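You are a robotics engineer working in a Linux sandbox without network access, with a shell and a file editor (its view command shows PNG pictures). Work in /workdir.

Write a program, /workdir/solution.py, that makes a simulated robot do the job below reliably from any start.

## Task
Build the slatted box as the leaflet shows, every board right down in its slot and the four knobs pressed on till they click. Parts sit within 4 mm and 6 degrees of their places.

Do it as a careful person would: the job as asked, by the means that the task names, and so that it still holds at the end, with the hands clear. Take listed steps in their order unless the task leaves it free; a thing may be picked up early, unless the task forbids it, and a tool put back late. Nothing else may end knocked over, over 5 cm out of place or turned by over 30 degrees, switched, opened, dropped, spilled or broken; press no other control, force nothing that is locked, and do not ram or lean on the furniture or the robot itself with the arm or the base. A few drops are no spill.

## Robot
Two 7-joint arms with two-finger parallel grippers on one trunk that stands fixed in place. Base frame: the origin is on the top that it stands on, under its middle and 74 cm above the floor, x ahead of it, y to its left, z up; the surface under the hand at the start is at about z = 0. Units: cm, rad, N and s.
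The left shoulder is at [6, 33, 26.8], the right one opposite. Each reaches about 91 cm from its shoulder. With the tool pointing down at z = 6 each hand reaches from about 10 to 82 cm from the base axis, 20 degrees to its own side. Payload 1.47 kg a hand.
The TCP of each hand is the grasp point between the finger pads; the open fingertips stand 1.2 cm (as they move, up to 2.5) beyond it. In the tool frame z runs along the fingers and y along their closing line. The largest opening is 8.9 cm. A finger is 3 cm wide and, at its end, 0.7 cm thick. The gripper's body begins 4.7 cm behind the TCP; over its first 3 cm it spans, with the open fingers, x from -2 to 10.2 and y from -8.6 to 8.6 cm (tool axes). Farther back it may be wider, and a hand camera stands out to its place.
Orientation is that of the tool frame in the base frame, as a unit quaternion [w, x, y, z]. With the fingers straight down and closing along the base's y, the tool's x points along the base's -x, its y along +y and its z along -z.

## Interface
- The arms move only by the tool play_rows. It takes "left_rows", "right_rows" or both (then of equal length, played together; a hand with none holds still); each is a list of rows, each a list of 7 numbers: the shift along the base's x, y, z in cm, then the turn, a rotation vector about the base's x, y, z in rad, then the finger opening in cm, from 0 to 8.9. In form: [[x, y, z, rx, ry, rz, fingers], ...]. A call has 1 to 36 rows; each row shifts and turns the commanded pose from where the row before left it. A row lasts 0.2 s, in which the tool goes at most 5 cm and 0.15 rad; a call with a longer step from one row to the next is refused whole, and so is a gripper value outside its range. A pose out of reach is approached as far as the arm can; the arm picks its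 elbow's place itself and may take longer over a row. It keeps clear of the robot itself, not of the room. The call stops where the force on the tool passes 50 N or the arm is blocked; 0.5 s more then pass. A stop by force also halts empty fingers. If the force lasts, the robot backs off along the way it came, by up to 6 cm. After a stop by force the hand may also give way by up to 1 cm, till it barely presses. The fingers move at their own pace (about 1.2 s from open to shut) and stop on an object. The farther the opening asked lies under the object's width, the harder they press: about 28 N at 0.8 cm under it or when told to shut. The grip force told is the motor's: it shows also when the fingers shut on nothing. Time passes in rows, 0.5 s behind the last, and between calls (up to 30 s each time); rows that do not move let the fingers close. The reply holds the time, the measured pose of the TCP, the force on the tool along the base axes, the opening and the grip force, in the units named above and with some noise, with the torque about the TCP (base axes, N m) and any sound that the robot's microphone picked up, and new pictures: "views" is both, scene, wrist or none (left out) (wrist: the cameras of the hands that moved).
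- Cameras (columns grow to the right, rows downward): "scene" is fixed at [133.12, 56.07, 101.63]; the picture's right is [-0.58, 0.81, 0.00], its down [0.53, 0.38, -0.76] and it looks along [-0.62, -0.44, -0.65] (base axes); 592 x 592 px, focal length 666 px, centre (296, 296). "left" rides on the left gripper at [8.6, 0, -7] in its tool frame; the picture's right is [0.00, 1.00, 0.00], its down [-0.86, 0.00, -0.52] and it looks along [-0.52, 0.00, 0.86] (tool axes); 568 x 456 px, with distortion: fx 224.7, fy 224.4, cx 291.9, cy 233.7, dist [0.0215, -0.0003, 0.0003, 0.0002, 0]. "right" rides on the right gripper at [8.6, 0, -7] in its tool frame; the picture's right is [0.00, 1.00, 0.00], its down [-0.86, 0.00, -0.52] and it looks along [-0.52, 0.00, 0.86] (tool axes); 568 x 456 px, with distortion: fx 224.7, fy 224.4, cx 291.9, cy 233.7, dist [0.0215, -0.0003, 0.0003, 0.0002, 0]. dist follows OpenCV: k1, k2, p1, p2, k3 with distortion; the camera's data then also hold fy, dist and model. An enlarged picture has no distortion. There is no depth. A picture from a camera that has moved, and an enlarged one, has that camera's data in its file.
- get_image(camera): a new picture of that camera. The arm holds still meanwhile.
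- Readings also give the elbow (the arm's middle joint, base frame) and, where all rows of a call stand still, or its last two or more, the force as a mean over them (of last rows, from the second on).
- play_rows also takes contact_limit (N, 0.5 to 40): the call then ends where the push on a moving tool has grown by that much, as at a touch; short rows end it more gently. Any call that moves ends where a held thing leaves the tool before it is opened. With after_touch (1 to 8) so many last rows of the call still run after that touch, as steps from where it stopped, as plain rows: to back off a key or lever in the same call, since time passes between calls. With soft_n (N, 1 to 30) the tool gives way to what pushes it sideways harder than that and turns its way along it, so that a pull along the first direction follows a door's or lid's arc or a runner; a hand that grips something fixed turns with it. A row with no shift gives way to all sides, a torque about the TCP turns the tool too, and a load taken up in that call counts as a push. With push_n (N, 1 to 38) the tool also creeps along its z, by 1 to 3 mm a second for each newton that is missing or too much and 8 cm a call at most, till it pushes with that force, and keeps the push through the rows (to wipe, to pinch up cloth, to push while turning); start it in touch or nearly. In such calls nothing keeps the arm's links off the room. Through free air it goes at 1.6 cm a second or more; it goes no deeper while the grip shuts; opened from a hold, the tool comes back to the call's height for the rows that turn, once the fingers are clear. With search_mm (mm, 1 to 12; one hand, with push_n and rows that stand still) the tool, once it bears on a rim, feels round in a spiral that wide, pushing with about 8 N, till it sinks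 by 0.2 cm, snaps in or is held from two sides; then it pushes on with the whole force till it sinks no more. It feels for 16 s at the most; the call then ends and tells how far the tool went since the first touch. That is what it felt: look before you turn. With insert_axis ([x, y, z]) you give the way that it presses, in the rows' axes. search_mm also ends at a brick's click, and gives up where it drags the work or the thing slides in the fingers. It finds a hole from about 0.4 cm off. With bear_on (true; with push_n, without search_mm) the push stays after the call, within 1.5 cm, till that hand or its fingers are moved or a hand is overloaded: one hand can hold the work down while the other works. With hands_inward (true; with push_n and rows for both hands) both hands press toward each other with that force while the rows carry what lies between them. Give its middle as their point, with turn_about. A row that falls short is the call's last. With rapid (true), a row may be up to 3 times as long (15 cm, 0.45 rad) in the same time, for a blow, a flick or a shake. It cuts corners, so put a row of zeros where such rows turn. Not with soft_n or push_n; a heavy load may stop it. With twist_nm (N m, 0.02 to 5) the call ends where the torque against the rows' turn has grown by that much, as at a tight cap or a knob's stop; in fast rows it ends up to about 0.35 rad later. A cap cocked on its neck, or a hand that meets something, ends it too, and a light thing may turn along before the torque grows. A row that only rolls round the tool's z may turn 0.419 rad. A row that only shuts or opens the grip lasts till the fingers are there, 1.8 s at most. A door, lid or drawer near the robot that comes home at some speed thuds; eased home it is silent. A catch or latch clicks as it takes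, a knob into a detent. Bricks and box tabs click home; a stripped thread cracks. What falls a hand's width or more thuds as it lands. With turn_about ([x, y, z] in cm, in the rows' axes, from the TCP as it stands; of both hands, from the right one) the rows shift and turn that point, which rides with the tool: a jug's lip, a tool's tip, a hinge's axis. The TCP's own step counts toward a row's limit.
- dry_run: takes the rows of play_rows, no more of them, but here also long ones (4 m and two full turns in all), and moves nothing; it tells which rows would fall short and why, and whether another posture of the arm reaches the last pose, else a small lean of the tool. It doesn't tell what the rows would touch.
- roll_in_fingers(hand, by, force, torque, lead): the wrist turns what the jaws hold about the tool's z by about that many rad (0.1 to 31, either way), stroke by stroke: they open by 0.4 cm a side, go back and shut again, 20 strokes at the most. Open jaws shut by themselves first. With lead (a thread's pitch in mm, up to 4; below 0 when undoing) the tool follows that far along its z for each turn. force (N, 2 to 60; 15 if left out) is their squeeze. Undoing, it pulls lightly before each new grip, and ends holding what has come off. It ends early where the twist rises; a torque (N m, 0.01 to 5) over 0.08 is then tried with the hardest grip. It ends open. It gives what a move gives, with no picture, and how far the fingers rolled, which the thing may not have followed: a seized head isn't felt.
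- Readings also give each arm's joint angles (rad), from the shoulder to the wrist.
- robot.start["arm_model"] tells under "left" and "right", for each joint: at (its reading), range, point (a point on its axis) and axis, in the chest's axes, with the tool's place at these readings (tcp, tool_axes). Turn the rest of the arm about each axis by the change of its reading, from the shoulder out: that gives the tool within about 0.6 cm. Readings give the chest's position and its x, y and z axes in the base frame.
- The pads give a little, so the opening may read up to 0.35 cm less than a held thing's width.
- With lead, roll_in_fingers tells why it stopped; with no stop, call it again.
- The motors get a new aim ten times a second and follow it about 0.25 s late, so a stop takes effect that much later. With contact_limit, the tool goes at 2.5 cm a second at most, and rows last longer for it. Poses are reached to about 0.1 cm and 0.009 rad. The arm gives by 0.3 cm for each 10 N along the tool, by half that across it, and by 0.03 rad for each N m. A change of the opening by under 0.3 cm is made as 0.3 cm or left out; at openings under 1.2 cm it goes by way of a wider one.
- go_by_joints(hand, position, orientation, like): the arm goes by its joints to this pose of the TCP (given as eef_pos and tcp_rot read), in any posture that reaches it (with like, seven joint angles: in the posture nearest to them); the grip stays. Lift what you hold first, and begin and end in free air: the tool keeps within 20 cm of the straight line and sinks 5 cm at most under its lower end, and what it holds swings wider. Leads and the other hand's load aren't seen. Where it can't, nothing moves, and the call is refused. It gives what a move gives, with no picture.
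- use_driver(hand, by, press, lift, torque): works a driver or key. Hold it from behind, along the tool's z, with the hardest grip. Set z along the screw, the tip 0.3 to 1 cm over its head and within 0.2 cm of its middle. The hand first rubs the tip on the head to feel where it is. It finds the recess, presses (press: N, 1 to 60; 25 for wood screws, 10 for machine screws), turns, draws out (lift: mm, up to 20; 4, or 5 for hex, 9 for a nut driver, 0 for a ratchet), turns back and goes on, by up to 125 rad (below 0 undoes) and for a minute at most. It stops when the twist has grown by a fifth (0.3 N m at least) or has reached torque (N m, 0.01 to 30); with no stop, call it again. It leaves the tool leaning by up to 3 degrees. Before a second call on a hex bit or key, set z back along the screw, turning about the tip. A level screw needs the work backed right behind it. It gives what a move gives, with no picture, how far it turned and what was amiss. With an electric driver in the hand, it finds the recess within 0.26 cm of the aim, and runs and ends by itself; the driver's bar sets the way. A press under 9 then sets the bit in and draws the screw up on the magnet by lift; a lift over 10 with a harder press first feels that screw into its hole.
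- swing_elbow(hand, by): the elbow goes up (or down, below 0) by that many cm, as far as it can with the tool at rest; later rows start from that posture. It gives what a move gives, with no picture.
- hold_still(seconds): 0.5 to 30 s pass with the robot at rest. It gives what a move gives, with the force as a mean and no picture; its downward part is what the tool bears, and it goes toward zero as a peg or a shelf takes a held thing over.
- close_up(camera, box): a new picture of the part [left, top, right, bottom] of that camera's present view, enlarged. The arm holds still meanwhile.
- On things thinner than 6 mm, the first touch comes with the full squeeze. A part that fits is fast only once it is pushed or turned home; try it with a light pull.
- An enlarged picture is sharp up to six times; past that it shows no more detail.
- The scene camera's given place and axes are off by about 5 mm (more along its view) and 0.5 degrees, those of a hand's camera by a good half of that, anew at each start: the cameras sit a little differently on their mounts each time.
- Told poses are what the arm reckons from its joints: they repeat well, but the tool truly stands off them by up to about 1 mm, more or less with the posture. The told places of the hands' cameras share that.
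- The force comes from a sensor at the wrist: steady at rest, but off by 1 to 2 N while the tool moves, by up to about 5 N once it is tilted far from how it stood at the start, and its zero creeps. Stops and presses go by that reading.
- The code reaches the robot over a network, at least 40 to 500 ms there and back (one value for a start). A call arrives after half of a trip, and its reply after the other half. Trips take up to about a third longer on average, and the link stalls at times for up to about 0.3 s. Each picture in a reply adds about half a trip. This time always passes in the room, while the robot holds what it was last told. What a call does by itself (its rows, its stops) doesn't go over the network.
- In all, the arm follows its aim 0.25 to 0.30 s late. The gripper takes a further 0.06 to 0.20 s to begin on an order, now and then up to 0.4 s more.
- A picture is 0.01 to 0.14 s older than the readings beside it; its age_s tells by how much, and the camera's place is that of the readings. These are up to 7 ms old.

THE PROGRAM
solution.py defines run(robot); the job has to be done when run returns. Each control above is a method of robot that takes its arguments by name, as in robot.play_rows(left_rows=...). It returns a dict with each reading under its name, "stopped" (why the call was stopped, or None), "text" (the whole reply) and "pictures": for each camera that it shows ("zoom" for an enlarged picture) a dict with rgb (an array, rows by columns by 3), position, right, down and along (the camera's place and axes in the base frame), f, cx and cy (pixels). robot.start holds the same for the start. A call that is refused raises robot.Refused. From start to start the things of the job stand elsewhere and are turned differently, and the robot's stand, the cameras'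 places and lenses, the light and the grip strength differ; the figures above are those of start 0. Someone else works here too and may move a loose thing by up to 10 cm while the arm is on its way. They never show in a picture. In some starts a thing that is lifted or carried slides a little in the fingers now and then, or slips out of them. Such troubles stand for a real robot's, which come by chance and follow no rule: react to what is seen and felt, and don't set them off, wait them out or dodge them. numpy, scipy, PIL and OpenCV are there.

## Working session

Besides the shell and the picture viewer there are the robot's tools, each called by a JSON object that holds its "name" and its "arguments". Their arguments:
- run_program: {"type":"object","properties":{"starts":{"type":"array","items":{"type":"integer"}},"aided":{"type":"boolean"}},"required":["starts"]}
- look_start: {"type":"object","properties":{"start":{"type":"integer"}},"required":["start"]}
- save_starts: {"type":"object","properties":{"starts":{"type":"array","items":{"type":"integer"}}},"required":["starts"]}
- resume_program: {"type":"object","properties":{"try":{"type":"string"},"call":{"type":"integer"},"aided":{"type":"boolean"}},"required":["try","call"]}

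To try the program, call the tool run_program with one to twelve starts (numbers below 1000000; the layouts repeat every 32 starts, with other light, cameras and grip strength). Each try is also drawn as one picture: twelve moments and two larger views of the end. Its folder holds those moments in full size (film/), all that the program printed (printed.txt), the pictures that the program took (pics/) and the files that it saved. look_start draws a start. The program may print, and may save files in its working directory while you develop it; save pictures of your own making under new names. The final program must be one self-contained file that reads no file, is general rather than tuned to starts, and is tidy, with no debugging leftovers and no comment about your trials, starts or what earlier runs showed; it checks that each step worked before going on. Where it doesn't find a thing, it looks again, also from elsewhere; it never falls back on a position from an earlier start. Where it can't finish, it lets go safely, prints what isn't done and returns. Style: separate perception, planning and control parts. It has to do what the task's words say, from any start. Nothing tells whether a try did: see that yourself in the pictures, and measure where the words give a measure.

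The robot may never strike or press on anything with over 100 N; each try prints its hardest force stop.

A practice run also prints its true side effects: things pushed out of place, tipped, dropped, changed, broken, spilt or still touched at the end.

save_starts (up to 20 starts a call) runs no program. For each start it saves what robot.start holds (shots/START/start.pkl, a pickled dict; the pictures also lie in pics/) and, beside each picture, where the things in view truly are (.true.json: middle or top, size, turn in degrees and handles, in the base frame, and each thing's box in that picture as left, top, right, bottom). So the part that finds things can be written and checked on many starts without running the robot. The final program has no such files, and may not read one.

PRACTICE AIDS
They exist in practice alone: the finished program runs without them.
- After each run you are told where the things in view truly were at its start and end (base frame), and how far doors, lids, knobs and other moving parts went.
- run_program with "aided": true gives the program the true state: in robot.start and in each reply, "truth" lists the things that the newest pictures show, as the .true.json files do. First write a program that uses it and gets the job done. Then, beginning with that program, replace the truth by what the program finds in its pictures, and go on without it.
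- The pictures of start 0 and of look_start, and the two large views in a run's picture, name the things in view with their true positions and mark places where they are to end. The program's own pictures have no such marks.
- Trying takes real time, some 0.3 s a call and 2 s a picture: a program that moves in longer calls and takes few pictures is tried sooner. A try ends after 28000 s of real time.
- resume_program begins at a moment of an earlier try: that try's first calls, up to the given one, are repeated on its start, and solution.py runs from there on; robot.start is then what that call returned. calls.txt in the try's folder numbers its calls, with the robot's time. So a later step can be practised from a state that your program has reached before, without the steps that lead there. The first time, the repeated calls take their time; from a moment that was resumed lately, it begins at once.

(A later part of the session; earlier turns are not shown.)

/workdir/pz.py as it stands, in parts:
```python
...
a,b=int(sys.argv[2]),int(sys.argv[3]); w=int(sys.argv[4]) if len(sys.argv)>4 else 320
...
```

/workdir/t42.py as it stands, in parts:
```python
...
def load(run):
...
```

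{"name": "run_program", "arguments": {"starts": [239,240,241,242,243,244,245,246,247,248,249,250]}}

```text
start 239: the program ran to its end; ended at 821 s after 335 calls; force stops 0; side effects: none; picture: runs/035_start239/film.png
truly, at the start (base frame, cm): mortised floor board middle [50.1, -4.8, 0.9], turned -159.0 degrees; corner post middle [50.3, 32.4, 6.8], turned 171.0 degrees; corner post middle [51.2, 38.6, 6.8], turned 81.0 degrees; corner post middle [45.1, 39.5, 6.8], turned 171.0 degrees; corner post middle [44.1, 33.4, 6.8], turned -99.0 degrees; side slat middle [59.1, -33.8, 2.8], turned 73.0 degrees; side slat middle [67.2, -36.3, 2.8], turned 73.0 degrees; side slat middle [63.2, -35.1, 2.8], turned 73.0 degrees; side slat middle [55.1, -32.6, 2.8], turned 73.0 degrees; end board middle [42.4, 14.3, 5.4], turned 179.0 degrees; end board middle [42.5, 22.9, 5.4], turned 179.0 degrees; divider board middle [42.4, 18.6, 5.4], turned 179.0 degrees; post knob middle [47.9, -44.9, 1.2], turned -171.0 degrees; post knob middle [47.1, -31.5, 1.2], turned -88.0 degrees; post knob middle [29.0, -21.9, 1.2], turned 57.0 degrees; post knob middle [35.7, -21.9, 1.2], turned -100.0 degrees
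truly, at the end (base frame, cm): mortised floor board middle [50.2, -4.8, 0.9], turned -159.0 degrees; corner post middle [62.4, -6.7, 6.4], turned 111.0 degrees; corner post middle [37.9, -2.9, 6.4], turned -69.0 degrees; corner post middle [42.5, -14.5, 6.4], turned 21.0 degrees; corner post middle [57.9, 4.9, 6.4], turned -158.0 degrees; side slat middle [47.8, 1.2, 4.1], turned 21.0 degrees; side slat middle [52.5, -10.8, 4.1], turned 21.0 degrees; side slat middle [52.6, -10.8, 8.7], turned 21.0 degrees; side slat middle [47.9, 1.4, 8.7], turned 21.0 degrees; end board middle [39.9, -8.8, 6.4], turned 111.0 degrees; end board middle [60.4, -0.8, 6.4], turned 111.0 degrees; divider board middle [50.2, -4.8, 5.2], turned 111.0 degrees; post knob middle [62.4, -6.7, 12.4], turned -136.0 degrees; post knob middle [57.9, 4.9, 12.4], turned -53.0 degrees; post knob middle [42.5, -14.5, 12.4], turned 66.0 degrees; post knob middle [37.9, -2.9, 12.4], turned -78.0 degrees

start 240: the program ran to its end; ended at 776 s after 359 calls; force stops 0; side effects: none; picture: runs/035_start240/film.png
truly, at the start (base frame, cm): mortised floor board middle [48.1, 0.6, 0.9], turned 154.0 degrees; corner post middle [35.9, 27.5, 6.8], turned 165.0 degrees; corner post middle [37.5, 33.5, 6.8], turned 75.0 degrees; corner post middle [31.6, 35.1, 6.8], turned 165.0 degrees; corner post middle [29.9, 29.1, 6.8], turned -105.0 degrees; side slat middle [52.9, -24.6, 2.8], turned 84.0 degrees; side slat middle [61.3, -25.4, 2.8], turned 84.0 degrees; side slat middle [57.1, -25.0, 2.8], turned 84.0 degrees; side slat middle [48.8, -24.2, 2.8], turned 84.0 degrees; end board middle [50.5, 22.4, 5.4], turned 161.0 degrees; end board middle [53.3, 30.5, 5.4],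 turned 161.0 degrees; divider board middle [51.9, 26.4, 5.4], turned 161.0 degrees; post knob middle [36.7, -39.7, 1.2], turned 150.0 degrees; post knob middle [36.2, -34.3, 1.2], turned 100.0 degrees; post knob middle [36.6, -22.8, 1.2], turned 42.0 degrees; post knob middle [42.9, -19.4, 1.2], turned -10.0 degrees
truly, at the end (base frame, cm): mortised floor board middle [48.1, 0.6, 0.9], turned 154.0 degrees; corner post middle [35.8, -0.2, 6.4], turned -26.0 degrees; corner post middle [55.0, -9.7, 6.4], turned 64.0 degrees; corner post middle [60.5, 1.5, 6.4], turned 154.0 degrees; corner post middle [41.3, 10.9, 6.4], turned -116.0 degrees; side slat middle [51.1, 6.5, 4.1], turned -26.0 degrees; side slat middle [45.4, -5.2, 4.1], turned -26.0 degrees; side slat middle [45.3, -5.2, 8.7], turned -26.0 degrees; side slat middle [51.0, 6.5, 8.7], turned -26.0 degrees; end board middle [58.1, -4.1, 6.4], turned 64.0 degrees; end board middle [38.3, 5.6, 6.4], turned 64.0 degrees; divider board middle [48.1, 0.6, 5.2], turned 64.0 degrees; post knob middle [41.3, 10.9, 12.4], turned -139.0 degrees; post knob middle [35.8, -0.2, 12.4], turned 152.0 degrees; post knob middle [55.0, -9.7, 12.4], turned 46.0 degrees; post knob middle [60.5, 1.5, 12.4], turned 1.0 degrees

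start 241: the program ran to its end; ended at 982 s after 401 calls; force stops 0; side effects: none; picture: runs/035_start241/film.png
truly, at the start (base frame, cm): mortised floor board middle [57.7, -3.4, 0.9], turned -72.0 degrees; corner post middle [61.9, 30.1, 6.8], turned 167.0 degrees; corner post middle [63.3, 36.1, 6.8], turned 77.0 degrees; corner post middle [57.3, 37.5, 6.8], turned 167.0 degrees; corner post middle [55.9, 31.5, 6.8], turned -103.0 degrees; side slat middle [59.6, -36.9, 2.8], turned 89.0 degrees; side slat middle [68.0, -37.0, 2.8], turned 89.0 degrees; side slat middle [63.8, -37.0, 2.8], turned 89.0 degrees; side slat middle [55.4, -36.8, 2.8], turned 89.0 degrees; end board middle [46.2, 19.0, 5.4], turned -178.0 degrees; end board middle [45.9, 27.6, 5.4], turned -178.0 degrees; divider board middle [46.1, 23.3, 5.4], turned -178.0 degrees; post knob middle [43.7, -44.5, 1.2], turned 23.0 degrees; post knob middle [42.1, -28.6, 1.2], turned -174.0 degrees; post knob middle [34.2, -34.5, 1.2], turned -6.0 degrees; post knob middle [40.3, -7.9, 1.2], turned -143.0 degrees
truly, at the end (base frame, cm): mortised floor board middle [57.7, -3.4, 0.9], turned -72.0 degrees; corner post middle [67.0, -11.7, 6.4], turned 108.0 degrees; corner post middle [48.5, 4.8, 6.4], turned -72.0 degrees; corner post middle [55.2, -15.5, 6.4], turned 18.0 degrees; corner post middle [60.3, 8.7, 6.4], turned -162.0 degrees; side slat middle [63.9, -1.4, 4.1], turned -72.0 degrees; side slat middle [51.6, -5.5, 4.1], turned -72.0 degrees; side slat middle [51.5, -5.5, 8.7], turned -72.0 degrees; side slat middle [63.9, -1.5, 8.7], turned 108.0 degrees; end board middle [61.3, -13.8, 6.4], turned -162.0 degrees; end board middle [54.2, 6.9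, 6.4], turned -162.0 degrees; divider board middle [57.8, -3.4, 5.2], turned -162.0 degrees; post knob middle [67.0, -11.7, 12.4], turned 60.0 degrees; post knob middle [48.5, 4.8, 12.4], turned -131.0 degrees; post knob middle [60.3, 8.7, 12.4], turned 133.0 degrees; post knob middle [55.2, -15.5, 12.4], turned -164.0 degrees

start 242: the program ran to its end; ended at 753 s after 380 calls; force stops 0; side effects: none; picture: runs/035_start242/film.png
truly, at the start (base frame, cm): mortised floor board middle [56.4, -11.7, 0.9], turned 13.0 degrees; corner post middle [51.9, 28.2, 6.8], turned 149.0 degrees; corner post middle [55.1, 33.5, 6.8], turned 59.0 degrees; corner post middle [49.9, 36.7, 6.8], turned 149.0 degrees; corner post middle [46.6, 31.4, 6.8], turned -121.0 degrees; side slat middle [57.1, -43.6, 2.8], turned 114.0 degrees; side slat middle [64.7, -40.2, 2.8], turned 114.0 degrees; side slat middle [60.9, -41.9, 2.8], turned 114.0 degrees; side slat middle [53.2, -45.3, 2.8], turned 114.0 degrees; end board middle [63.6, 9.5, 5.4], turned -163.0 degrees; end board middle [61.1, 17.7, 5.4], turned -163.0 degrees; divider board middle [62.4, 13.6, 5.4], turned -163.0 degrees; post knob middle [36.4, -46.6, 1.2], turned 173.0 degrees; post knob middle [30.6, -25.6, 1.2], turned 7.0 degrees; post knob middle [55.7, -27.3, 1.2], turned -60.0 degrees; post knob middle [37.3, -29.3, 1.2], turned -41.0 degrees
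truly, at the end (base frame, cm): mortised floor board middle [56.4, -11.6, 0.9], turned 12.0 degrees; corner post middle [68.2, -15.4, 6.4], turned 102.0 degrees; corner post middle [47.2, -20.0, 6.4], turned 13.0 degrees; corner post middle [65.5, -3.3, 6.4], turned -168.0 degrees; corner post middle [44.6, -7.9, 6.4], turned -77.0 degrees; side slat middle [55.0, -5.3, 4.1], turned -168.0 degrees; side slat middle [57.8, -18.0, 4.1], turned -168.0 degrees; side slat middle [57.8, -17.9, 8.7], turned -168.0 degrees; side slat middle [55.1, -5.3, 8.7], turned -168.0 degrees; end board middle [67.2, -9.3, 6.4], turned -78.0 degrees; end board middle [45.6, -14.0, 6.4], turned 102.0 degrees; divider board middle [56.4, -11.7, 5.2], turned 102.0 degrees; post knob middle [65.5, -3.3, 12.4], turned -84.0 degrees; post knob middle [47.2, -20.0, 12.4], turned -57.0 degrees; post knob middle [68.2, -15.4, 12.4], turned -65.0 degrees; post knob middle [44.6, -7.9, 12.4], turned -27.0 degrees

start 243: the program ran to its end; ended at 813 s after 392 calls; force stops 0; side effects: none; picture: runs/035_start243/film.png
truly, at the start (base frame, cm): mortised floor board middle [58.4, -11.4, 0.9], turned 163.0 degrees; corner post middle [63.0, 29.5, 6.8], turned 153.0 degrees; corner post middle [65.8, 35.0, 6.8], turned 63.0 degrees; corner post middle [60.3, 37.8, 6.8], turned 153.0 degrees; corner post middle [57.5, 32.3, 6.8], turned -117.0 degrees; side slat middle [57.4, -35.8, 2.8], turned 83.0 degrees; side slat middle [65.8, -36.8, 2.8], turned 83.0 degrees; side slat middle [61.6, -36.3, 2.8], turned 83.0 degrees; side slat middle [53.3, -35.3, 2.8], turned 83.0 degrees; end board middle [54.6, 5.5, 5.4], turned -164.0 degrees; end board middle [52.3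, 13.8, 5.4], turned -164.0 degrees; divider board middle [53.5, 9.6, 5.4], turned -164.0 degrees; post knob middle [35.2, -41.9, 1.2], turned 22.0 degrees; post knob middle [41.9, -29.8, 1.2], turned -130.0 degrees; post knob middle [42.0, -39.2, 1.2], turned 56.0 degrees; post knob middle [39.2, -19.6, 1.2], turned 6.0 degrees
truly, at the end (base frame, cm): mortised floor board middle [58.4, -11.4, 0.9], turned 163.0 degrees; corner post middle [70.5, -8.7, 6.4], turned 163.0 degrees; corner post middle [46.4, -14.1, 6.4], turned -17.0 degrees; corner post middle [50.1, -2.3, 6.4], turned -107.0 degrees; corner post middle [66.8, -20.5, 6.4], turned 73.0 degrees; side slat middle [60.4, -5.2, 4.1], turned -18.0 degrees; side slat middle [56.5, -17.6, 4.1], turned -17.0 degrees; side slat middle [56.6, -17.6, 8.7], turned -17.0 degrees; side slat middle [60.4, -5.2, 8.7], turned -17.0 degrees; end board middle [68.9, -14.7, 6.4], turned -108.0 degrees; end board middle [48.0, -8.0, 6.4], turned 73.0 degrees; divider board middle [58.4, -11.4, 5.2], turned -107.0 degrees; post knob middle [46.4, -14.1, 12.4], turned 63.0 degrees; post knob middle [66.8, -20.5, 12.4], turned -117.0 degrees; post knob middle [70.5, -8.7, 12.4], turned 98.0 degrees; post knob middle [50.1, -2.3, 12.4], turned 34.0 degrees

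start 244: the program ran to its end; ended at 780 s after 391 calls; force stops 0; side effects: none; picture: runs/035_start244/film.png
truly, at the start (base frame, cm): mortised floor board middle [58.0, -1.1, 0.9], turned 158.0 degrees; corner post middle [51.2, 34.9, 6.8], turned -158.0 degrees; corner post middle [48.8, 40.6, 6.8], turned 112.0 degrees; corner post middle [43.1, 38.2, 6.8], turned -158.0 degrees; corner post middle [45.5, 32.5, 6.8], turned -68.0 degrees; side slat middle [59.6, -31.3, 2.8], turned 93.0 degrees; side slat middle [68.0, -30.9, 2.8], turned 93.0 degrees; side slat middle [63.8, -31.1, 2.8], turned 93.0 degrees; side slat middle [55.4, -31.6, 2.8], turned 93.0 degrees; end board middle [60.8, 18.2, 5.4], turned 179.0 degrees; end board middle [60.9, 26.8, 5.4], turned 179.0 degrees; divider board middle [60.9, 22.5, 5.4], turned 179.0 degrees; post knob middle [44.4, -42.8, 1.2], turned -140.0 degrees; post knob middle [24.1, -24.3, 1.2], turned 163.0 degrees; post knob middle [41.0, -34.6, 1.2], turned -116.0 degrees; post knob middle [42.5, -20.1, 1.2], turned 79.0 degrees
truly, at the end (base frame, cm): mortised floor board middle [58.0, -1.1, 0.9], turned 158.0 degrees; corner post middle [70.2, 0.8, 6.4], turned 158.0 degrees; corner post middle [65.6, -10.8, 6.4], turned 68.0 degrees; corner post middle [50.3, 8.6, 6.4], turned -112.0 degrees; corner post middle [45.7, -2.9, 6.4], turned -21.0 degrees; side slat middle [60.4, 5.0, 4.1], turned -21.0 degrees; side slat middle [55.7, -7.1, 4.1], turned 158.0 degrees; side slat middle [55.6, -7.1, 8.7], turned 158.0 degrees; side slat middle [60.3, 4.9, 8.7], turned 158.0 degrees; end board middle [68.2, -5.0, 6.4], turned -111.0 degrees; end board middle [47.8, 3.0, 6.4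], turned 69.0 degrees; divider board middle [58.0, -1.1, 5.2], turned 68.0 degrees; post knob middle [50.3, 8.6, 12.4], turned -79.0 degrees; post knob middle [45.7, -2.9, 12.4], turned -144.0 degrees; post knob middle [65.6, -10.8, 12.4], turned -91.0 degrees; post knob middle [70.2, 0.8, 12.4], turned 117.0 degrees

start 245: the program ran to its end; ended at 707 s after 354 calls; force stops 0; side effects: none; picture: runs/035_start245/film.png
truly, at the start (base frame, cm): mortised floor board middle [49.7, 5.5, 0.9], turned 7.0 degrees; corner post middle [67.7, 41.8, 6.8], turned -157.0 degrees; corner post middle [65.3, 47.5, 6.8], turned 113.0 degrees; corner post middle [59.6, 45.1, 6.8], turned -157.0 degrees; corner post middle [62.0, 39.4, 6.8], turned -67.0 degrees; side slat middle [58.2, -30.7, 2.8], turned 114.0 degrees; side slat middle [65.8, -27.2, 2.8], turned 114.0 degrees; side slat middle [62.0, -29.0, 2.8], turned 114.0 degrees; side slat middle [54.3, -32.4, 2.8], turned 114.0 degrees; end board middle [61.0, 22.3, 5.4], turned 154.0 degrees; end board middle [64.8, 30.0, 5.4], turned 154.0 degrees; divider board middle [62.9, 26.1, 5.4], turned 154.0 degrees; post knob middle [28.3, -37.1, 1.2], turned -165.0 degrees; post knob middle [41.8, -20.0, 1.2], turned 96.0 degrees; post knob middle [40.7, -27.7, 1.2], turned -21.0 degrees; post knob middle [40.2, -14.3, 1.2], turned -7.0 degrees
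truly, at the end (base frame, cm): mortised floor board middle [49.7, 5.5, 0.9], turned 7.0 degrees; corner post middle [59.6, 12.9, 6.4], turned -173.0 degrees; corner post middle [61.1, 0.6, 6.4], turned 97.0 degrees; corner post middle [38.4, 10.4, 6.4], turned -83.0 degrees; corner post middle [39.8, -1.9, 6.4], turned 7.0 degrees; side slat middle [49.0, 11.9, 4.1], turned -173.0 degrees; side slat middle [50.5, -1.0, 4.1], turned -173.0 degrees; side slat middle [50.6, -0.9, 8.7], turned -173.0 degrees; side slat middle [49.0, 11.9, 8.7], turned -173.0 degrees; end board middle [60.6, 6.8, 6.4], turned 97.0 degrees; end board middle [38.8, 4.1, 6.4], turned 97.0 degrees; divider board middle [49.7, 5.5, 5.2], turned 97.0 degrees; post knob middle [38.4, 10.4, 12.4], turned -100.0 degrees; post knob middle [59.6, 12.9, 12.4], turned 129.0 degrees; post knob middle [39.8, -1.9, 12.4], turned 9.0 degrees; post knob middle [61.1, 0.6, 12.4], turned 29.0 degrees

start 246: the program ran to its end; ended at 1256 s after 616 calls; force stops 0; side effects: none; picture: runs/035_start246/film.png
truly, at the start (base frame, cm): mortised floor board middle [51.7, 0.2, 0.9], turned 64.0 degrees; corner post middle [48.2, 36.4, 6.8], turned 141.0 degrees; corner post middle [52.1, 41.3, 6.8], turned 51.0 degrees; corner post middle [47.2, 45.1, 6.8], turned 141.0 degrees; corner post middle [43.4, 40.3, 6.8], turned -129.0 degrees; side slat middle [59.2, -30.8, 2.8], turned 104.0 degrees; side slat middle [67.4, -28.7, 2.8], turned 104.0 degrees; side slat middle [63.3, -29.7, 2.8], turned 104.0 degrees; side slat middle [55.2, -31.8, 2.8], turned 104.0 degrees; end board middle [65.0, 22.6, 5.4], turned -164.0 degrees; end board middle [62.7, 30.9, 5.4], turned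 -164.0 degrees; divider board middle [63.8, 26.8, 5.4], turned -164.0 degrees; post knob middle [48.9, -45.2, 1.2], turned 169.0 degrees; post knob middle [43.3, -34.1, 1.2], turned -160.0 degrees; post knob middle [38.1, -23.3, 1.2], turned 146.0 degrees; post knob middle [48.3, -23.2, 1.2], turned 11.0 degrees
truly, at the end (base frame, cm): mortised floor board middle [51.7, 0.2, 0.9], turned 64.0 degrees; corner post middle [50.8, 12.5, 6.4], turned -116.0 degrees; corner post middle [41.4, -6.7, 6.4], turned -26.0 degrees; corner post middle [52.5, -12.2, 6.4], turned 64.0 degrees; corner post middle [62.0, 7.0, 6.4], turned 154.0 degrees; side slat middle [57.5, -2.7, 4.1], turned -116.0 degrees; side slat middle [45.9, 3.0, 4.1], turned -116.0 degrees; side slat middle [45.9, 3.0, 8.7], turned -116.0 degrees; side slat middle [57.6, -2.6, 8.7], turned -116.0 degrees; end board middle [56.5, 10.1, 6.4], turned 154.0 degrees; end board middle [46.9, -9.7, 6.4], turned 154.0 degrees; divider board middle [51.6, 0.2, 5.2], turned 154.0 degrees; post knob middle [52.5, -12.2, 12.4], turned -161.0 degrees; post knob middle [50.8, 12.5, 12.4], turned -112.0 degrees; post knob middle [62.0, 7.0, 12.4], turned 171.0 degrees; post knob middle [41.4, -6.7, 12.4], turned -78.0 degrees

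start 247: the program ran to its end; ended at 685 s after 345 calls; force stops 0; side effects: none; picture: runs/035_start247/film.png
truly, at the start (base frame, cm): mortised floor board middle [46.9, -3.7, 0.9], turned 88.0 degrees; corner post middle [64.4, 33.3, 6.8], turned -149.0 degrees; corner post middle [61.1, 38.6, 6.8], turned 121.0 degrees; corner post middle [55.8, 35.4, 6.8], turned -149.0 degrees; corner post middle [59.1, 30.1, 6.8], turned -59.0 degrees; side slat middle [48.5, -36.3, 2.8], turned 58.0 degrees; side slat middle [55.7, -40.7, 2.8], turned 58.0 degrees; side slat middle [52.1, -38.5, 2.8], turned 58.0 degrees; side slat middle [45.0, -34.1, 2.8], turned 58.0 degrees; end board middle [55.9, 13.2, 5.4], turned 172.0 degrees; end board middle [57.2, 21.7, 5.4], turned 172.0 degrees; divider board middle [56.5, 17.5, 5.4], turned 172.0 degrees; post knob middle [33.7, -38.8, 1.2], turned -35.0 degrees; post knob middle [25.0, -25.1, 1.2], turned -83.0 degrees; post knob middle [30.8, -27.8, 1.2], turned 43.0 degrees; post knob middle [35.5, -21.6, 1.2], turned -79.0 degrees
truly, at the end (base frame, cm): mortised floor board middle [46.8, -3.7, 0.9], turned 88.0 degrees; corner post middle [41.0, 7.2, 6.4], turned -92.0 degrees; corner post middle [52.7, -14.6, 6.4], turned 88.0 degrees; corner post middle [53.4, 6.8, 6.4], turned 179.0 degrees; corner post middle [40.3, -14.2, 6.4], turned -2.0 degrees; side slat middle [53.4, -3.9, 4.1], turned 88.0 degrees; side slat middle [40.4, -3.4, 4.1], turned 88.0 degrees; side slat middle [40.4, -3.5, 8.7], turned 88.0 degrees; side slat middle [53.4, -3.9, 8.7], turned 88.0 degrees; end board middle [47.3, 7.2, 6.4], turned 178.0 degrees; end board middle [46.5, -14.7, 6.4], turned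 178.0 degrees; divider board middle [46.8, -3.7, 5.2], turned 178.0 degrees; post knob middle [52.7, -14.6, 12.4], turned 8.0 degrees; post knob middle [41.0, 7.2, 12.4], turned -51.0 degrees; post knob middle [40.3, -14.2, 12.4], turned 69.0 degrees; post knob middle [53.4, 6.8, 12.4], turned -50.0 degrees

start 248: the program ran to its end; ended at 844 s after 416 calls; force stops 0; side effects: none; picture: runs/035_start248/film.png
truly, at the start (base frame, cm): mortised floor board middle [56.0, -17.6, 0.9], turned -173.0 degrees; corner post middle [65.4, 23.2, 6.8], turned 175.0 degrees; corner post middle [65.9, 29.3, 6.8], turned 85.0 degrees; corner post middle [59.7, 29.8, 6.8], turned 175.0 degrees; corner post middle [59.2, 23.7, 6.8], turned -95.0 degrees; side slat middle [58.6, -45.0, 2.8], turned 116.0 degrees; side slat middle [66.1, -41.3, 2.8], turned 116.0 degrees; side slat middle [62.4, -43.1, 2.8], turned 116.0 degrees; side slat middle [54.9, -46.9, 2.8], turned 116.0 degrees; end board middle [60.1, 2.9, 5.4], turned 174.0 degrees; end board middle [61.0, 11.4, 5.4], turned 174.0 degrees; divider board middle [60.6, 7.2, 5.4], turned 174.0 degrees; post knob middle [34.0, -60.2, 1.2], turned -160.0 degrees; post knob middle [37.2, -49.2, 1.2], turned 22.0 degrees; post knob middle [25.6, -40.8, 1.2], turned 86.0 degrees; post knob middle [43.7, -33.1, 1.2], turned -124.0 degrees
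truly, at the end (base frame, cm): mortised floor board middle [56.0, -17.6, 0.9], turned -173.0 degrees; corner post middle [44.7, -12.7, 6.4], turned -83.0 degrees; corner post middle [67.4, -22.5, 6.4], turned 97.0 degrees; corner post middle [66.0, -10.2, 6.4], turned -173.0 degrees; corner post middle [46.2, -25.0, 6.4], turned 6.0 degrees; side slat middle [55.3, -11.2, 4.1], turned -173.0 degrees; side slat middle [56.8, -24.1, 4.1], turned -173.0 degrees; side slat middle [56.9, -24.0, 8.7], turned -173.0 degrees; side slat middle [55.4, -11.1, 8.7], turned -173.0 degrees; end board middle [67.0, -16.3, 6.4], turned -84.0 degrees; end board middle [45.1, -18.8, 6.4], turned 97.0 degrees; divider board middle [56.1, -17.6, 5.2], turned -83.0 degrees; post knob middle [66.1, -10.2, 12.4], turned -95.0 degrees; post knob middle [67.4, -22.5, 12.4], turned 57.0 degrees; post knob middle [46.2, -25.0, 12.4], turned 121.0 degrees; post knob middle [44.7, -12.7, 12.4], turned -116.0 degrees

start 249: the program ran to its end; ended at 758 s after 361 calls; force stops 0; side effects: none; picture: runs/035_start249/film.png
truly, at the start (base frame, cm): mortised floor board middle [54.9, 2.8, 0.9], turned 104.0 degrees; corner post middle [56.4, 44.5, 6.8], turned 148.0 degrees; corner post middle [59.7, 49.8, 6.8], turned 58.0 degrees; corner post middle [54.5, 53.0, 6.8], turned 148.0 degrees; corner post middle [51.2, 47.8, 6.8], turned -122.0 degrees; side slat middle [55.5, -27.1, 2.8], turned 120.0 degrees; side slat middle [62.8, -23.0, 2.8], turned 120.0 degrees; side slat middle [59.2, -25.0, 2.8], turned 120.0 degrees; side slat middle [51.9, -29.2, 2.8], turned 120.0 degrees; end board middle [61.1, 26.6, 5.4], turned 175.0 degrees; end board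 middle [61.9, 35.2, 5.4], turned 175.0 degrees; divider board middle [61.5, 30.9, 5.4], turned 175.0 degrees; post knob middle [27.8, -28.2, 1.2], turned 119.0 degrees; post knob middle [42.4, -17.9, 1.2], turned 102.0 degrees; post knob middle [40.5, -23.0, 1.2], turned 174.0 degrees; post knob middle [37.0, -7.0, 1.2], turned 176.0 degrees
truly, at the end (base frame, cm): mortised floor board middle [54.9, 2.8, 0.9], turned 104.0 degrees; corner post middle [58.2, 14.7, 6.4], turned -165.0 degrees; corner post middle [46.2, 11.7, 6.4], turned -75.0 degrees; corner post middle [51.5, -9.1, 6.4], turned 14.0 degrees; corner post middle [63.5, -6.0, 6.4], turned 104.0 degrees; side slat middle [61.2, 4.5, 4.1], turned -76.0 degrees; side slat middle [48.6, 1.2, 4.1], turned -76.0 degrees; side slat middle [48.7, 1.2, 8.7], turned -76.0 degrees; side slat middle [61.2, 4.4, 8.7], turned -76.0 degrees; end board middle [57.7, -7.8, 6.4], turned -166.0 degrees; end board middle [52.2, 13.5, 6.4], turned -166.0 degrees; divider board middle [54.9, 2.8, 5.2], turned -165.0 degrees; post knob middle [51.5, -9.1, 12.4], turned 131.0 degrees; post knob middle [58.2, 14.7, 12.4], turned 159.0 degrees; post knob middle [46.2, 11.7, 12.4], turned -154.0 degrees; post knob middle [63.5, -6.0, 12.4], turned 165.0 degrees

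start 250: the program ran to its end; ended at 934 s after 390 calls; force stops 0; side effects: none; picture: runs/035_start250/film.png
truly, at the start (base frame, cm): mortised floor board middle [54.7, -14.2, 0.9], turned 148.0 degrees; corner post middle [55.8, 21.0, 6.8], turned 148.0 degrees; corner post middle [59.2, 26.2, 6.8], turned 58.0 degrees; corner post middle [53.9, 29.5, 6.8], turned 148.0 degrees; corner post middle [50.6, 24.3, 6.8], turned -122.0 degrees; side slat middle [57.5, -43.9, 2.8], turned 126.0 degrees; side slat middle [64.3, -39.0, 2.8], turned 126.0 degrees; side slat middle [60.9, -41.5, 2.8], turned 126.0 degrees; side slat middle [54.1, -46.3, 2.8], turned 126.0 degrees; end board middle [53.5, 4.1, 5.4], turned 180.0 degrees; end board middle [53.5, 12.7, 5.4], turned 180.0 degrees; divider board middle [53.5, 8.4, 5.4], turned 180.0 degrees; post knob middle [27.6, -41.7, 1.2], turned -14.0 degrees; post knob middle [39.0, -51.3, 1.2], turned -161.0 degrees; post knob middle [41.4, -33.4, 1.2], turned -147.0 degrees; post knob middle [33.2, -37.0, 1.2], turned 174.0 degrees
truly, at the end (base frame, cm): mortised floor board middle [54.7, -14.2, 0.9], turned 148.0 degrees; corner post middle [60.6, -25.1, 6.4], turned 58.0 degrees; corner post middle [42.3, -13.8, 6.4], turned -32.0 degrees; corner post middle [48.8, -3.3, 6.4], turned -122.0 degrees; corner post middle [67.1, -14.5, 6.4], turned 149.0 degrees; side slat middle [58.1, -8.7, 4.1], turned 148.0 degrees; side slat middle [51.4, -19.7, 4.1], turned 148.0 degrees; side slat middle [51.3, -19.7, 8.7], turned 149.0 degrees; side slat middle [58.1, -8.7, 8.7], turned 148.0 degrees; end board middle [64.1, -19.9, 6.4], turned -121.0 degrees; end board middle [45.4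, -8.3, 6.4], turned 58.0 degrees; divider board middle [54.7, -14.2, 5.2], turned -121.0 degrees; post knob middle [42.3, -13.8, 12.4], turned 36.0 degrees; post knob middle [48.8, -3.3, 12.4], turned -108.0 degrees; post knob middle [67.1, -14.5, 12.4], turned -132.0 degrees; post knob middle [60.6, -25.1, 12.4], turned -159.0 degrees
```

```bash
cd /workdir; ls runs/035_start239 runs/035_start239/film | head -30; head -5 runs/035_start246/calls.txt | cut -c1-300; for s in $(seq 239 250); do d=runs/035_start$s; echo "$s snaps $(grep -c -i snap $d/calls.txt) left $(grep -c 'left the tool' $d/calls.txt) thud $(grep -c thud $d/calls.txt) printed: $(cat $d/printed.txt | wc -c)"; done
```

```text
runs/035_start239:
calls.txt
film
film.png
pics
printed.txt
solution.py

runs/035_start239/film:
00_0s.png
01_33s.png
02_79s.png
03_109s.png
04_143s.png
05_180s.png
06_255s.png
07_325s.png
08_411s.png
09_521s.png
10_722s.png
11_821s.png
1 4.2 s play_rows
2 8.4 s play_rows
3 10.8 s play_rows
4 10.9 s close_up
5 13.1 s play_rows
239 snaps 0 left 0 thud 0 printed: 0
240 snaps 0 left 0 thud 0 printed: 0
241 snaps 0 left 0 thud 0 printed: 0
242 snaps 0 left 0 thud 0 printed: 0
243 snaps 0 left 0 thud 0 printed: 0
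244 snaps 0 left 0 thud 0 printed: 0
245 snaps 0 left 0 thud 0 printed: 0
246 snaps 0 left 0 thud 0 printed: 0
247 snaps 0 left 0 thud 0 printed: 0
248 snaps 0 left 0 thud 0 printed: 0
249 snaps 0 left 0 thud 0 printed: 0
250 snaps 0 left 0 thud 0 printed: 0
```

```bash
cd /workdir && cat pz.py; ls runs/035_start246/pics | head -6; python - <<'EOF'
import glob,cv2,numpy as np,os,json
ims=[]
for s in range(239,251):
    d='runs/035_start%d'%s
    ps=sorted(glob.glob(d+'/pics/*.png'))
    L=[l.split() for l in open(d+'/calls.txt')]
    seq=''.join({'close_up':'C','play_rows':'.','swing_elbow':'','go_by_joints':'J'}.get(l[3],'?') for l in L)
    gaps=[(int(b[0]),round(float(b[1])-float(a[1]))) for a,b in zip(L,L[1:]) if float(b[1])-float(a[1])>14]
    print(s,len(ps),seq.count('C'),seq.count('J'),gaps)
    im=cv2.imread(ps[-2]); im=cv2.resize(im,(380,305)); cv2.putText(im,str(s),(5,20),0,0.7,(0,0,255),2); ims.append(im)
cv2.imwrite('pics/a.png',np.vstack([np.hstack(ims[i:i+4]) for i in (0,4,8)]))
EOF
```

```text
import sys,glob,cv2,numpy as np
fs=sorted(glob.glob(f'runs/{sys.argv[1]}/pics/*_zoom.png'))
a,b=int(sys.argv[2]),int(sys.argv[3]); w=int(sys.argv[4]) if len(sys.argv)>4 else 320
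ims=[]
for f in fs:
    n=int(f.split('/')[-1][:3])
    if a<=n<=b:
        im=cv2.resize(cv2.imread(f),(w,int(w*.8)),interpolation=cv2.INTER_AREA); cv2.putText(im,str(n),(5,20),0,.6,(0,0,255),2); ims.append(im)
n=min(1280//w,len(ims))
while len(ims)%n: ims.append(ims[0]*0)
cv2.imwrite('pics/pv.png',np.vstack([np.hstack(ims[i:i+n]) for i in range(0,len(ims),n)]))
000_left.json
000_left.png
000_right.json
000_right.png
000_scene.json
000_scene.png
239 105 102 1 []
240 105 102 1 []
241 118 115 1 []
242 112 109 1 [(28, 16)]
243 114 111 1 [(26, 16)]
244 105 102 1 []
245 105 102 1 []
246 171 168 1 []
247 104 101 1 []
248 120 117 1 [(27, 15)]
249 105 102 1 []
250 113 110 1 [(28, 16)]
```

View /workdir/pics/a.png

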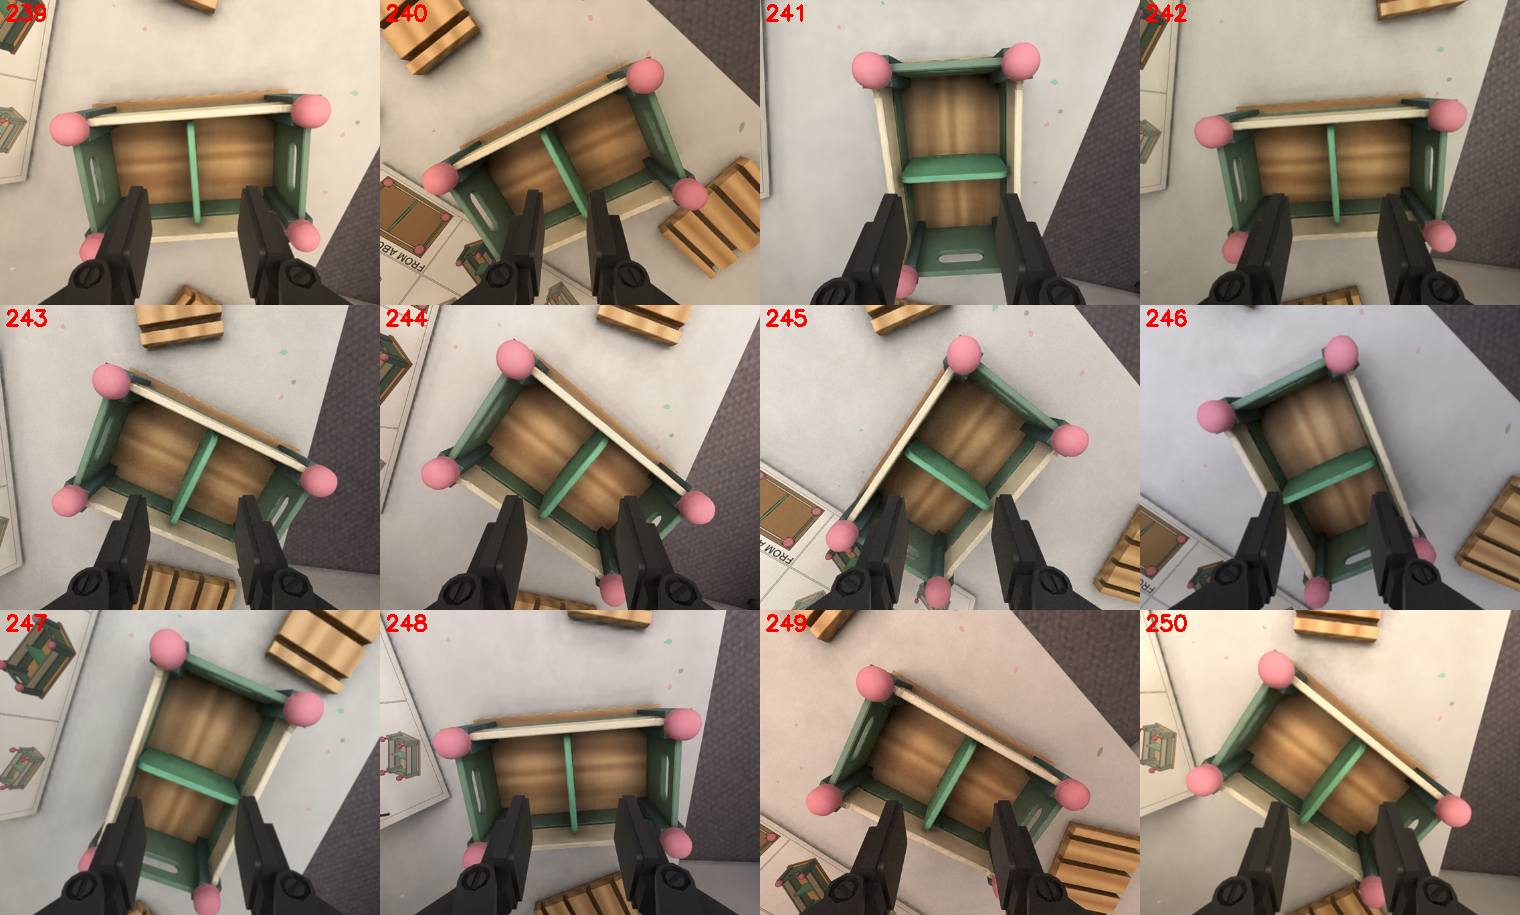

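```bash
cd /workdir && cat > sq.py <<'EOF'
import glob,json,sys,re,numpy as np
for d in sorted(glob.glob('runs/%s_*'%sys.argv[1])):
    fs=sorted(glob.glob(d+'/pics/*_zoom.json')); s=''
    for f in fs:
        j=json.load(open(f)); p=j.get('position') or j.get('camera',{}).get('position'); s+='S' if p[0]>110 else 'h'
    ns=[int(f.split('/')[-1][:3]) for f in fs]
    print(d[-3:],len(s),s.replace('hhShShS','.'))
EOF
python sq.py 035; cat runs/035_start246/pics/$(ls runs/035_start246/pics | grep zoom.json | head -1) | head -c 400; ls runs/035_start246/pics | grep zoom.png | tr '\n' ' ' | sed 's/_zoom.png//g' | cut -c1-200
```

```text
239 102 hhhhhhhhhhhhhhhhhhhhhhhhhhhhhhhhhhhhhhhhhhhhhhhhhhhhhhhhhhhhhhhhhhhhhhhhhhhhhhhhhhhhhhhhhhhhhhhhhhhhhh
240 102 hhhhhhhhhhhhhhhhhhhhhhhhhhhhhhhhhhhhhhhhhhhhhhhhhhhhhhhhhhhhhhhhhhhhhhhhhhhhhhhhhhhhhhhhhhhhhhhhhhhhhh
241 115 hhhhhhhhhhhhhhhhhhhhhhhhhhhhhhhhhhhhhhhhhhhhhhhhhhhhhhhhhhhhhhhhhhhhhhhhhhhhhhhhhhhhhhhhhhhhhhhhhhhhhhhhhhhhhhhhhhh
242 109 hhhhhhhhhhhhhhhhhhhhhhhhhhhhhhhhhhhhhhhhhhhhhhhhhhhhhhhhhhhhhhhhhhhhhhhhhhhhhhhhhhhhhhhhhhhhhhhhhhhhhhhhhhhhh
243 111 hhhhhhhhhhhhhhhhhhhhhhhhhhhhhhhhhhhhhhhhhhhhhhhhhhhhhhhhhhhhhhhhhhhhhhhhhhhhhhhhhhhhhhhhhhhhhhhhhhhhhhhhhhhhhhh
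244 102 hhhhhhhhSh...........hhShhShhShhShhS
245 102 hhhhhhhhhhhhhhhhhhhhhhhhhhhhhhhhhhhhhhhhhhhhhhhhhhhhhhhhhhhhhhhhhhhhhhhhhhhhhhhhhhhhhhhhhhhhhhhhhhhhhh
246 168 hhhhhhhhhhhhhhhhhhhhhhhhhhhhhhhhhhhhhhhhhhhhhhhhhhhhhhhhhhhhhhhhhhhhhhhhhhhhhhhhhhhhhhhhhhhhhhhhhhhhhhhhhhhhhhhhhhhhhhhhhhhhhhhhhhhhhhhhhhhhhhhhhhhhhhhhhhhhhhhhhhhhhhhh
247 101 hhhhhhhhhhhhhhhhhhhhhhhhhhhhhhhhhhhhhhhhhhhhhhhhhhhhhhhhhhhhhhhhhhhhhhhhhhhhhhhhhhhhhhhhhhhhhhhhhhhhh
248 117 hhhhhhhhhhhhhhhhhhhhhhhhhhhhhhhhhhhhhhhhhhhhhhhhhhhhhhhhhhhhhhhhhhhhhhhhhhhhhhhhhhhhhhhhhhhhhhhhhhhhhhhhhhhhhhhhhhhhh
249 102 hhhhhhhhhhhhhhhhhhhhhhhhhhhhhhhhhhhhhhhhhhhhhhhhhhhhhhhhhhhhhhhhhhhhhhhhhhhhhhhhhhhhhhhhhhhhhhhhhhhhhh
250 110 hhhhhhhhSh....hhShhShS......hhShhhShhShhShhShhShhS
{"position": [62.0, 27.15, 43.64], "right": [0.002, -1.0, -0.0016], "down": [-0.897, -0.0025, 0.4419], "along": [-0.4419, 0.0006, -0.897], "f": 227.7, "cx": 290.9, "cy": 232.0, "age_s": 0.026}005 007 012 015 017 025 028 030 031 035 044 045 048 049 055 056 060 069 070 072 073 081 082 087 095 096 098 099 106 107 109 118 119 121 122 128 129 131 138 139 142 143 153 154 156 163 164 167 168 173 
```

```bash
cd /workdir && cat > sq.py <<'EOF'
import glob,json,sys,re,numpy as np
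for d in sorted(glob.glob('runs/%s_*'%sys.argv[1])):
    fs=sorted(glob.glob(d+'/pics/*_zoom.json')); P=json.load(open(d+'/pics/000_scene.json'))['position']
    s=''.join('S' if np.linalg.norm(np.subtract(json.load(open(f))['position'],P))<1 else 'h' for f in fs)
    ns=[int(f.split('/')[-1][:3]) for f in fs]; out=''; i=s.index('S')+1
    while i<len(s):
        if s[i:i+7]=='hhShShS' : out+='.'; i+=7
        else: j=s.index('S',i)+1; out+=' %s@%d '%(s[i:j],ns[i]); i=j
    print(d[-3:],len(s),re.sub(' +',' ',out))
EOF
python sq.py 035
```

```text
239 102  hhhS@38 hS@53 hS@60 .......... hhS@281 hhS@306 hhS@328 hhS@351 hhS@377 
240 102  hhhS@41 hS@58 hS@66 .......... hhS@300 hhS@325 hhS@347 hhS@371 hhS@398 
241 115 . hhhS@60 . hS@105 hhhS@115 hS@127 hS@134 ......... hhS@345 hhS@369 hhS@394 hhS@419 hhS@447 
242 109  hhhS@38 hS@60 hS@67 .......... hhhS@299 hhS@317 hhS@325 hhS@351 hhS@373 hhS@395 hhS@421 
243 111  hhS@36 hS@49 . hhS@87 hS@99 .......... hhS@341 hhS@365 hhS@387 hhS@410 hhS@434 
244 102  hhhS@42 hS@59 hS@66 .......... hhS@322 hhS@351 hhS@378 hhS@404 hhS@433 
245 102  hhhS@35 hS@51 hS@58 .......... hhS@284 hhS@310 hhS@336 hhS@358 hhS@391 
246 168 ........... hhhS@293 hhS@315 hhS@328 hhS@355 hhS@381 hhhS@403 hhS@421 hhS@442 . hhS@478 . hhS@520 hhS@527 hhhS@533 . hhS@580 . hhS@619 hhS@630 hhS@637 hhS@665 
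247 101 ........... hhS@278 hhS@305 hhS@333 hhS@360 hhS@384 
248 117  hhhS@37 hS@52 . hhS@96 hS@107 . hhS@142 hS@153 ......... hhS@362 hhS@392 hhS@414 hhS@437 hhS@459 
249 102  hhhS@37 hS@54 hS@61 .......... hhS@287 hhS@317 hhS@343 hhS@368 hhS@398 
250 110  hhhS@39 hS@63 hS@73 ... hhS@152 hhS@166 hS@172 ...... hhS@309 hhhS@334 hhS@352 hhS@360 hhS@387 hhS@410 hhS@435 
```

```bash
cd /workdir && cmp solution.py sol_v30.py && echo same && python sq.py 035; cat pz.py
```

```text
same
239 102  hhhS@38 hS@53 hS@60 .......... hhS@281 hhS@306 hhS@328 hhS@351 hhS@377 
240 102  hhhS@41 hS@58 hS@66 .......... hhS@300 hhS@325 hhS@347 hhS@371 hhS@398 
241 115 . hhhS@60 . hS@105 hhhS@115 hS@127 hS@134 ......... hhS@345 hhS@369 hhS@394 hhS@419 hhS@447 
242 109  hhhS@38 hS@60 hS@67 .......... hhhS@299 hhS@317 hhS@325 hhS@351 hhS@373 hhS@395 hhS@421 
243 111  hhS@36 hS@49 . hhS@87 hS@99 .......... hhS@341 hhS@365 hhS@387 hhS@410 hhS@434 
244 102  hhhS@42 hS@59 hS@66 .......... hhS@322 hhS@351 hhS@378 hhS@404 hhS@433 
245 102  hhhS@35 hS@51 hS@58 .......... hhS@284 hhS@310 hhS@336 hhS@358 hhS@391 
246 168 ........... hhhS@293 hhS@315 hhS@328 hhS@355 hhS@381 hhhS@403 hhS@421 hhS@442 . hhS@478 . hhS@520 hhS@527 hhhS@533 . hhS@580 . hhS@619 hhS@630 hhS@637 hhS@665 
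247 101 ........... hhS@278 hhS@305 hhS@333 hhS@360 hhS@384 
248 117  hhhS@37 hS@52 . hhS@96 hS@107 . hhS@142 hS@153 ......... hhS@362 hhS@392 hhS@414 hhS@437 hhS@459 
249 102  hhhS@37 hS@54 hS@61 .......... hhS@287 hhS@317 hhS@343 hhS@368 hhS@398 
250 110  hhhS@39 hS@63 hS@73 ... hhS@152 hhS@166 hS@172 ...... hhS@309 hhhS@334 hhS@352 hhS@360 hhS@387 hhS@410 hhS@435 
import sys,glob,cv2,numpy as np
fs=sorted(glob.glob(f'runs/{sys.argv[1]}/pics/*_zoom.png'))
a,b=int(sys.argv[2]),int(sys.argv[3]); w=int(sys.argv[4]) if len(sys.argv)>4 else 320
ims=[]
for f in fs:
    n=int(f.split('/')[-1][:3])
    if a<=n<=b:
        im=cv2.resize(cv2.imread(f),(w,int(w*.8)),interpolation=cv2.INTER_AREA); cv2.putText(im,str(n),(5,20),0,.6,(0,0,255),2); ims.append(im)
n=min(1280//w,len(ims))
while len(ims)%n: ims.append(ims[0]*0)
cv2.imwrite('pics/pv.png',np.vstack([np.hstack(ims[i:i+n]) for i in range(0,len(ims),n)]))
```

```bash
cd /workdir && for a in "241 20 140" "242 270 350" "243 15 105" "246 270 470" "248 15 160" "250 125 190"; do set -- $a; python pz.py 035_start$1 $2 $3 256 && cp pics/pv.png pics/fin_$1.png; done; python pz.py 035_start246 470 670 256 && cp pics/pv.png pics/fin_246b.png; python pz.py 035_start250 305 390 256 && cp pics/pv.png pics/fin_250b.png; ls -la pics/fin_*
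```

```text
-rw-r--r-- 1 agent agent 2462261 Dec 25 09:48 pics/fin_241.png
-rw-r--r-- 1 agent agent 1644843 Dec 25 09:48 pics/fin_242.png
-rw-r--r-- 1 agent agent 1796849 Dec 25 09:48 pics/fin_243.png
-rw-r--r-- 1 agent agent 2922775 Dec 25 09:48 pics/fin_246.png
-rw-r--r-- 1 agent agent 3489075 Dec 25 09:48 pics/fin_246b.png
-rw-r--r-- 1 agent agent 2543708 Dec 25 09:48 pics/fin_248.png
-rw-r--r-- 1 agent agent 1559290 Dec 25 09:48 pics/fin_250.png
-rw-r--r-- 1 agent agent  809804 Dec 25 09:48 pics/fin_250b.png
```

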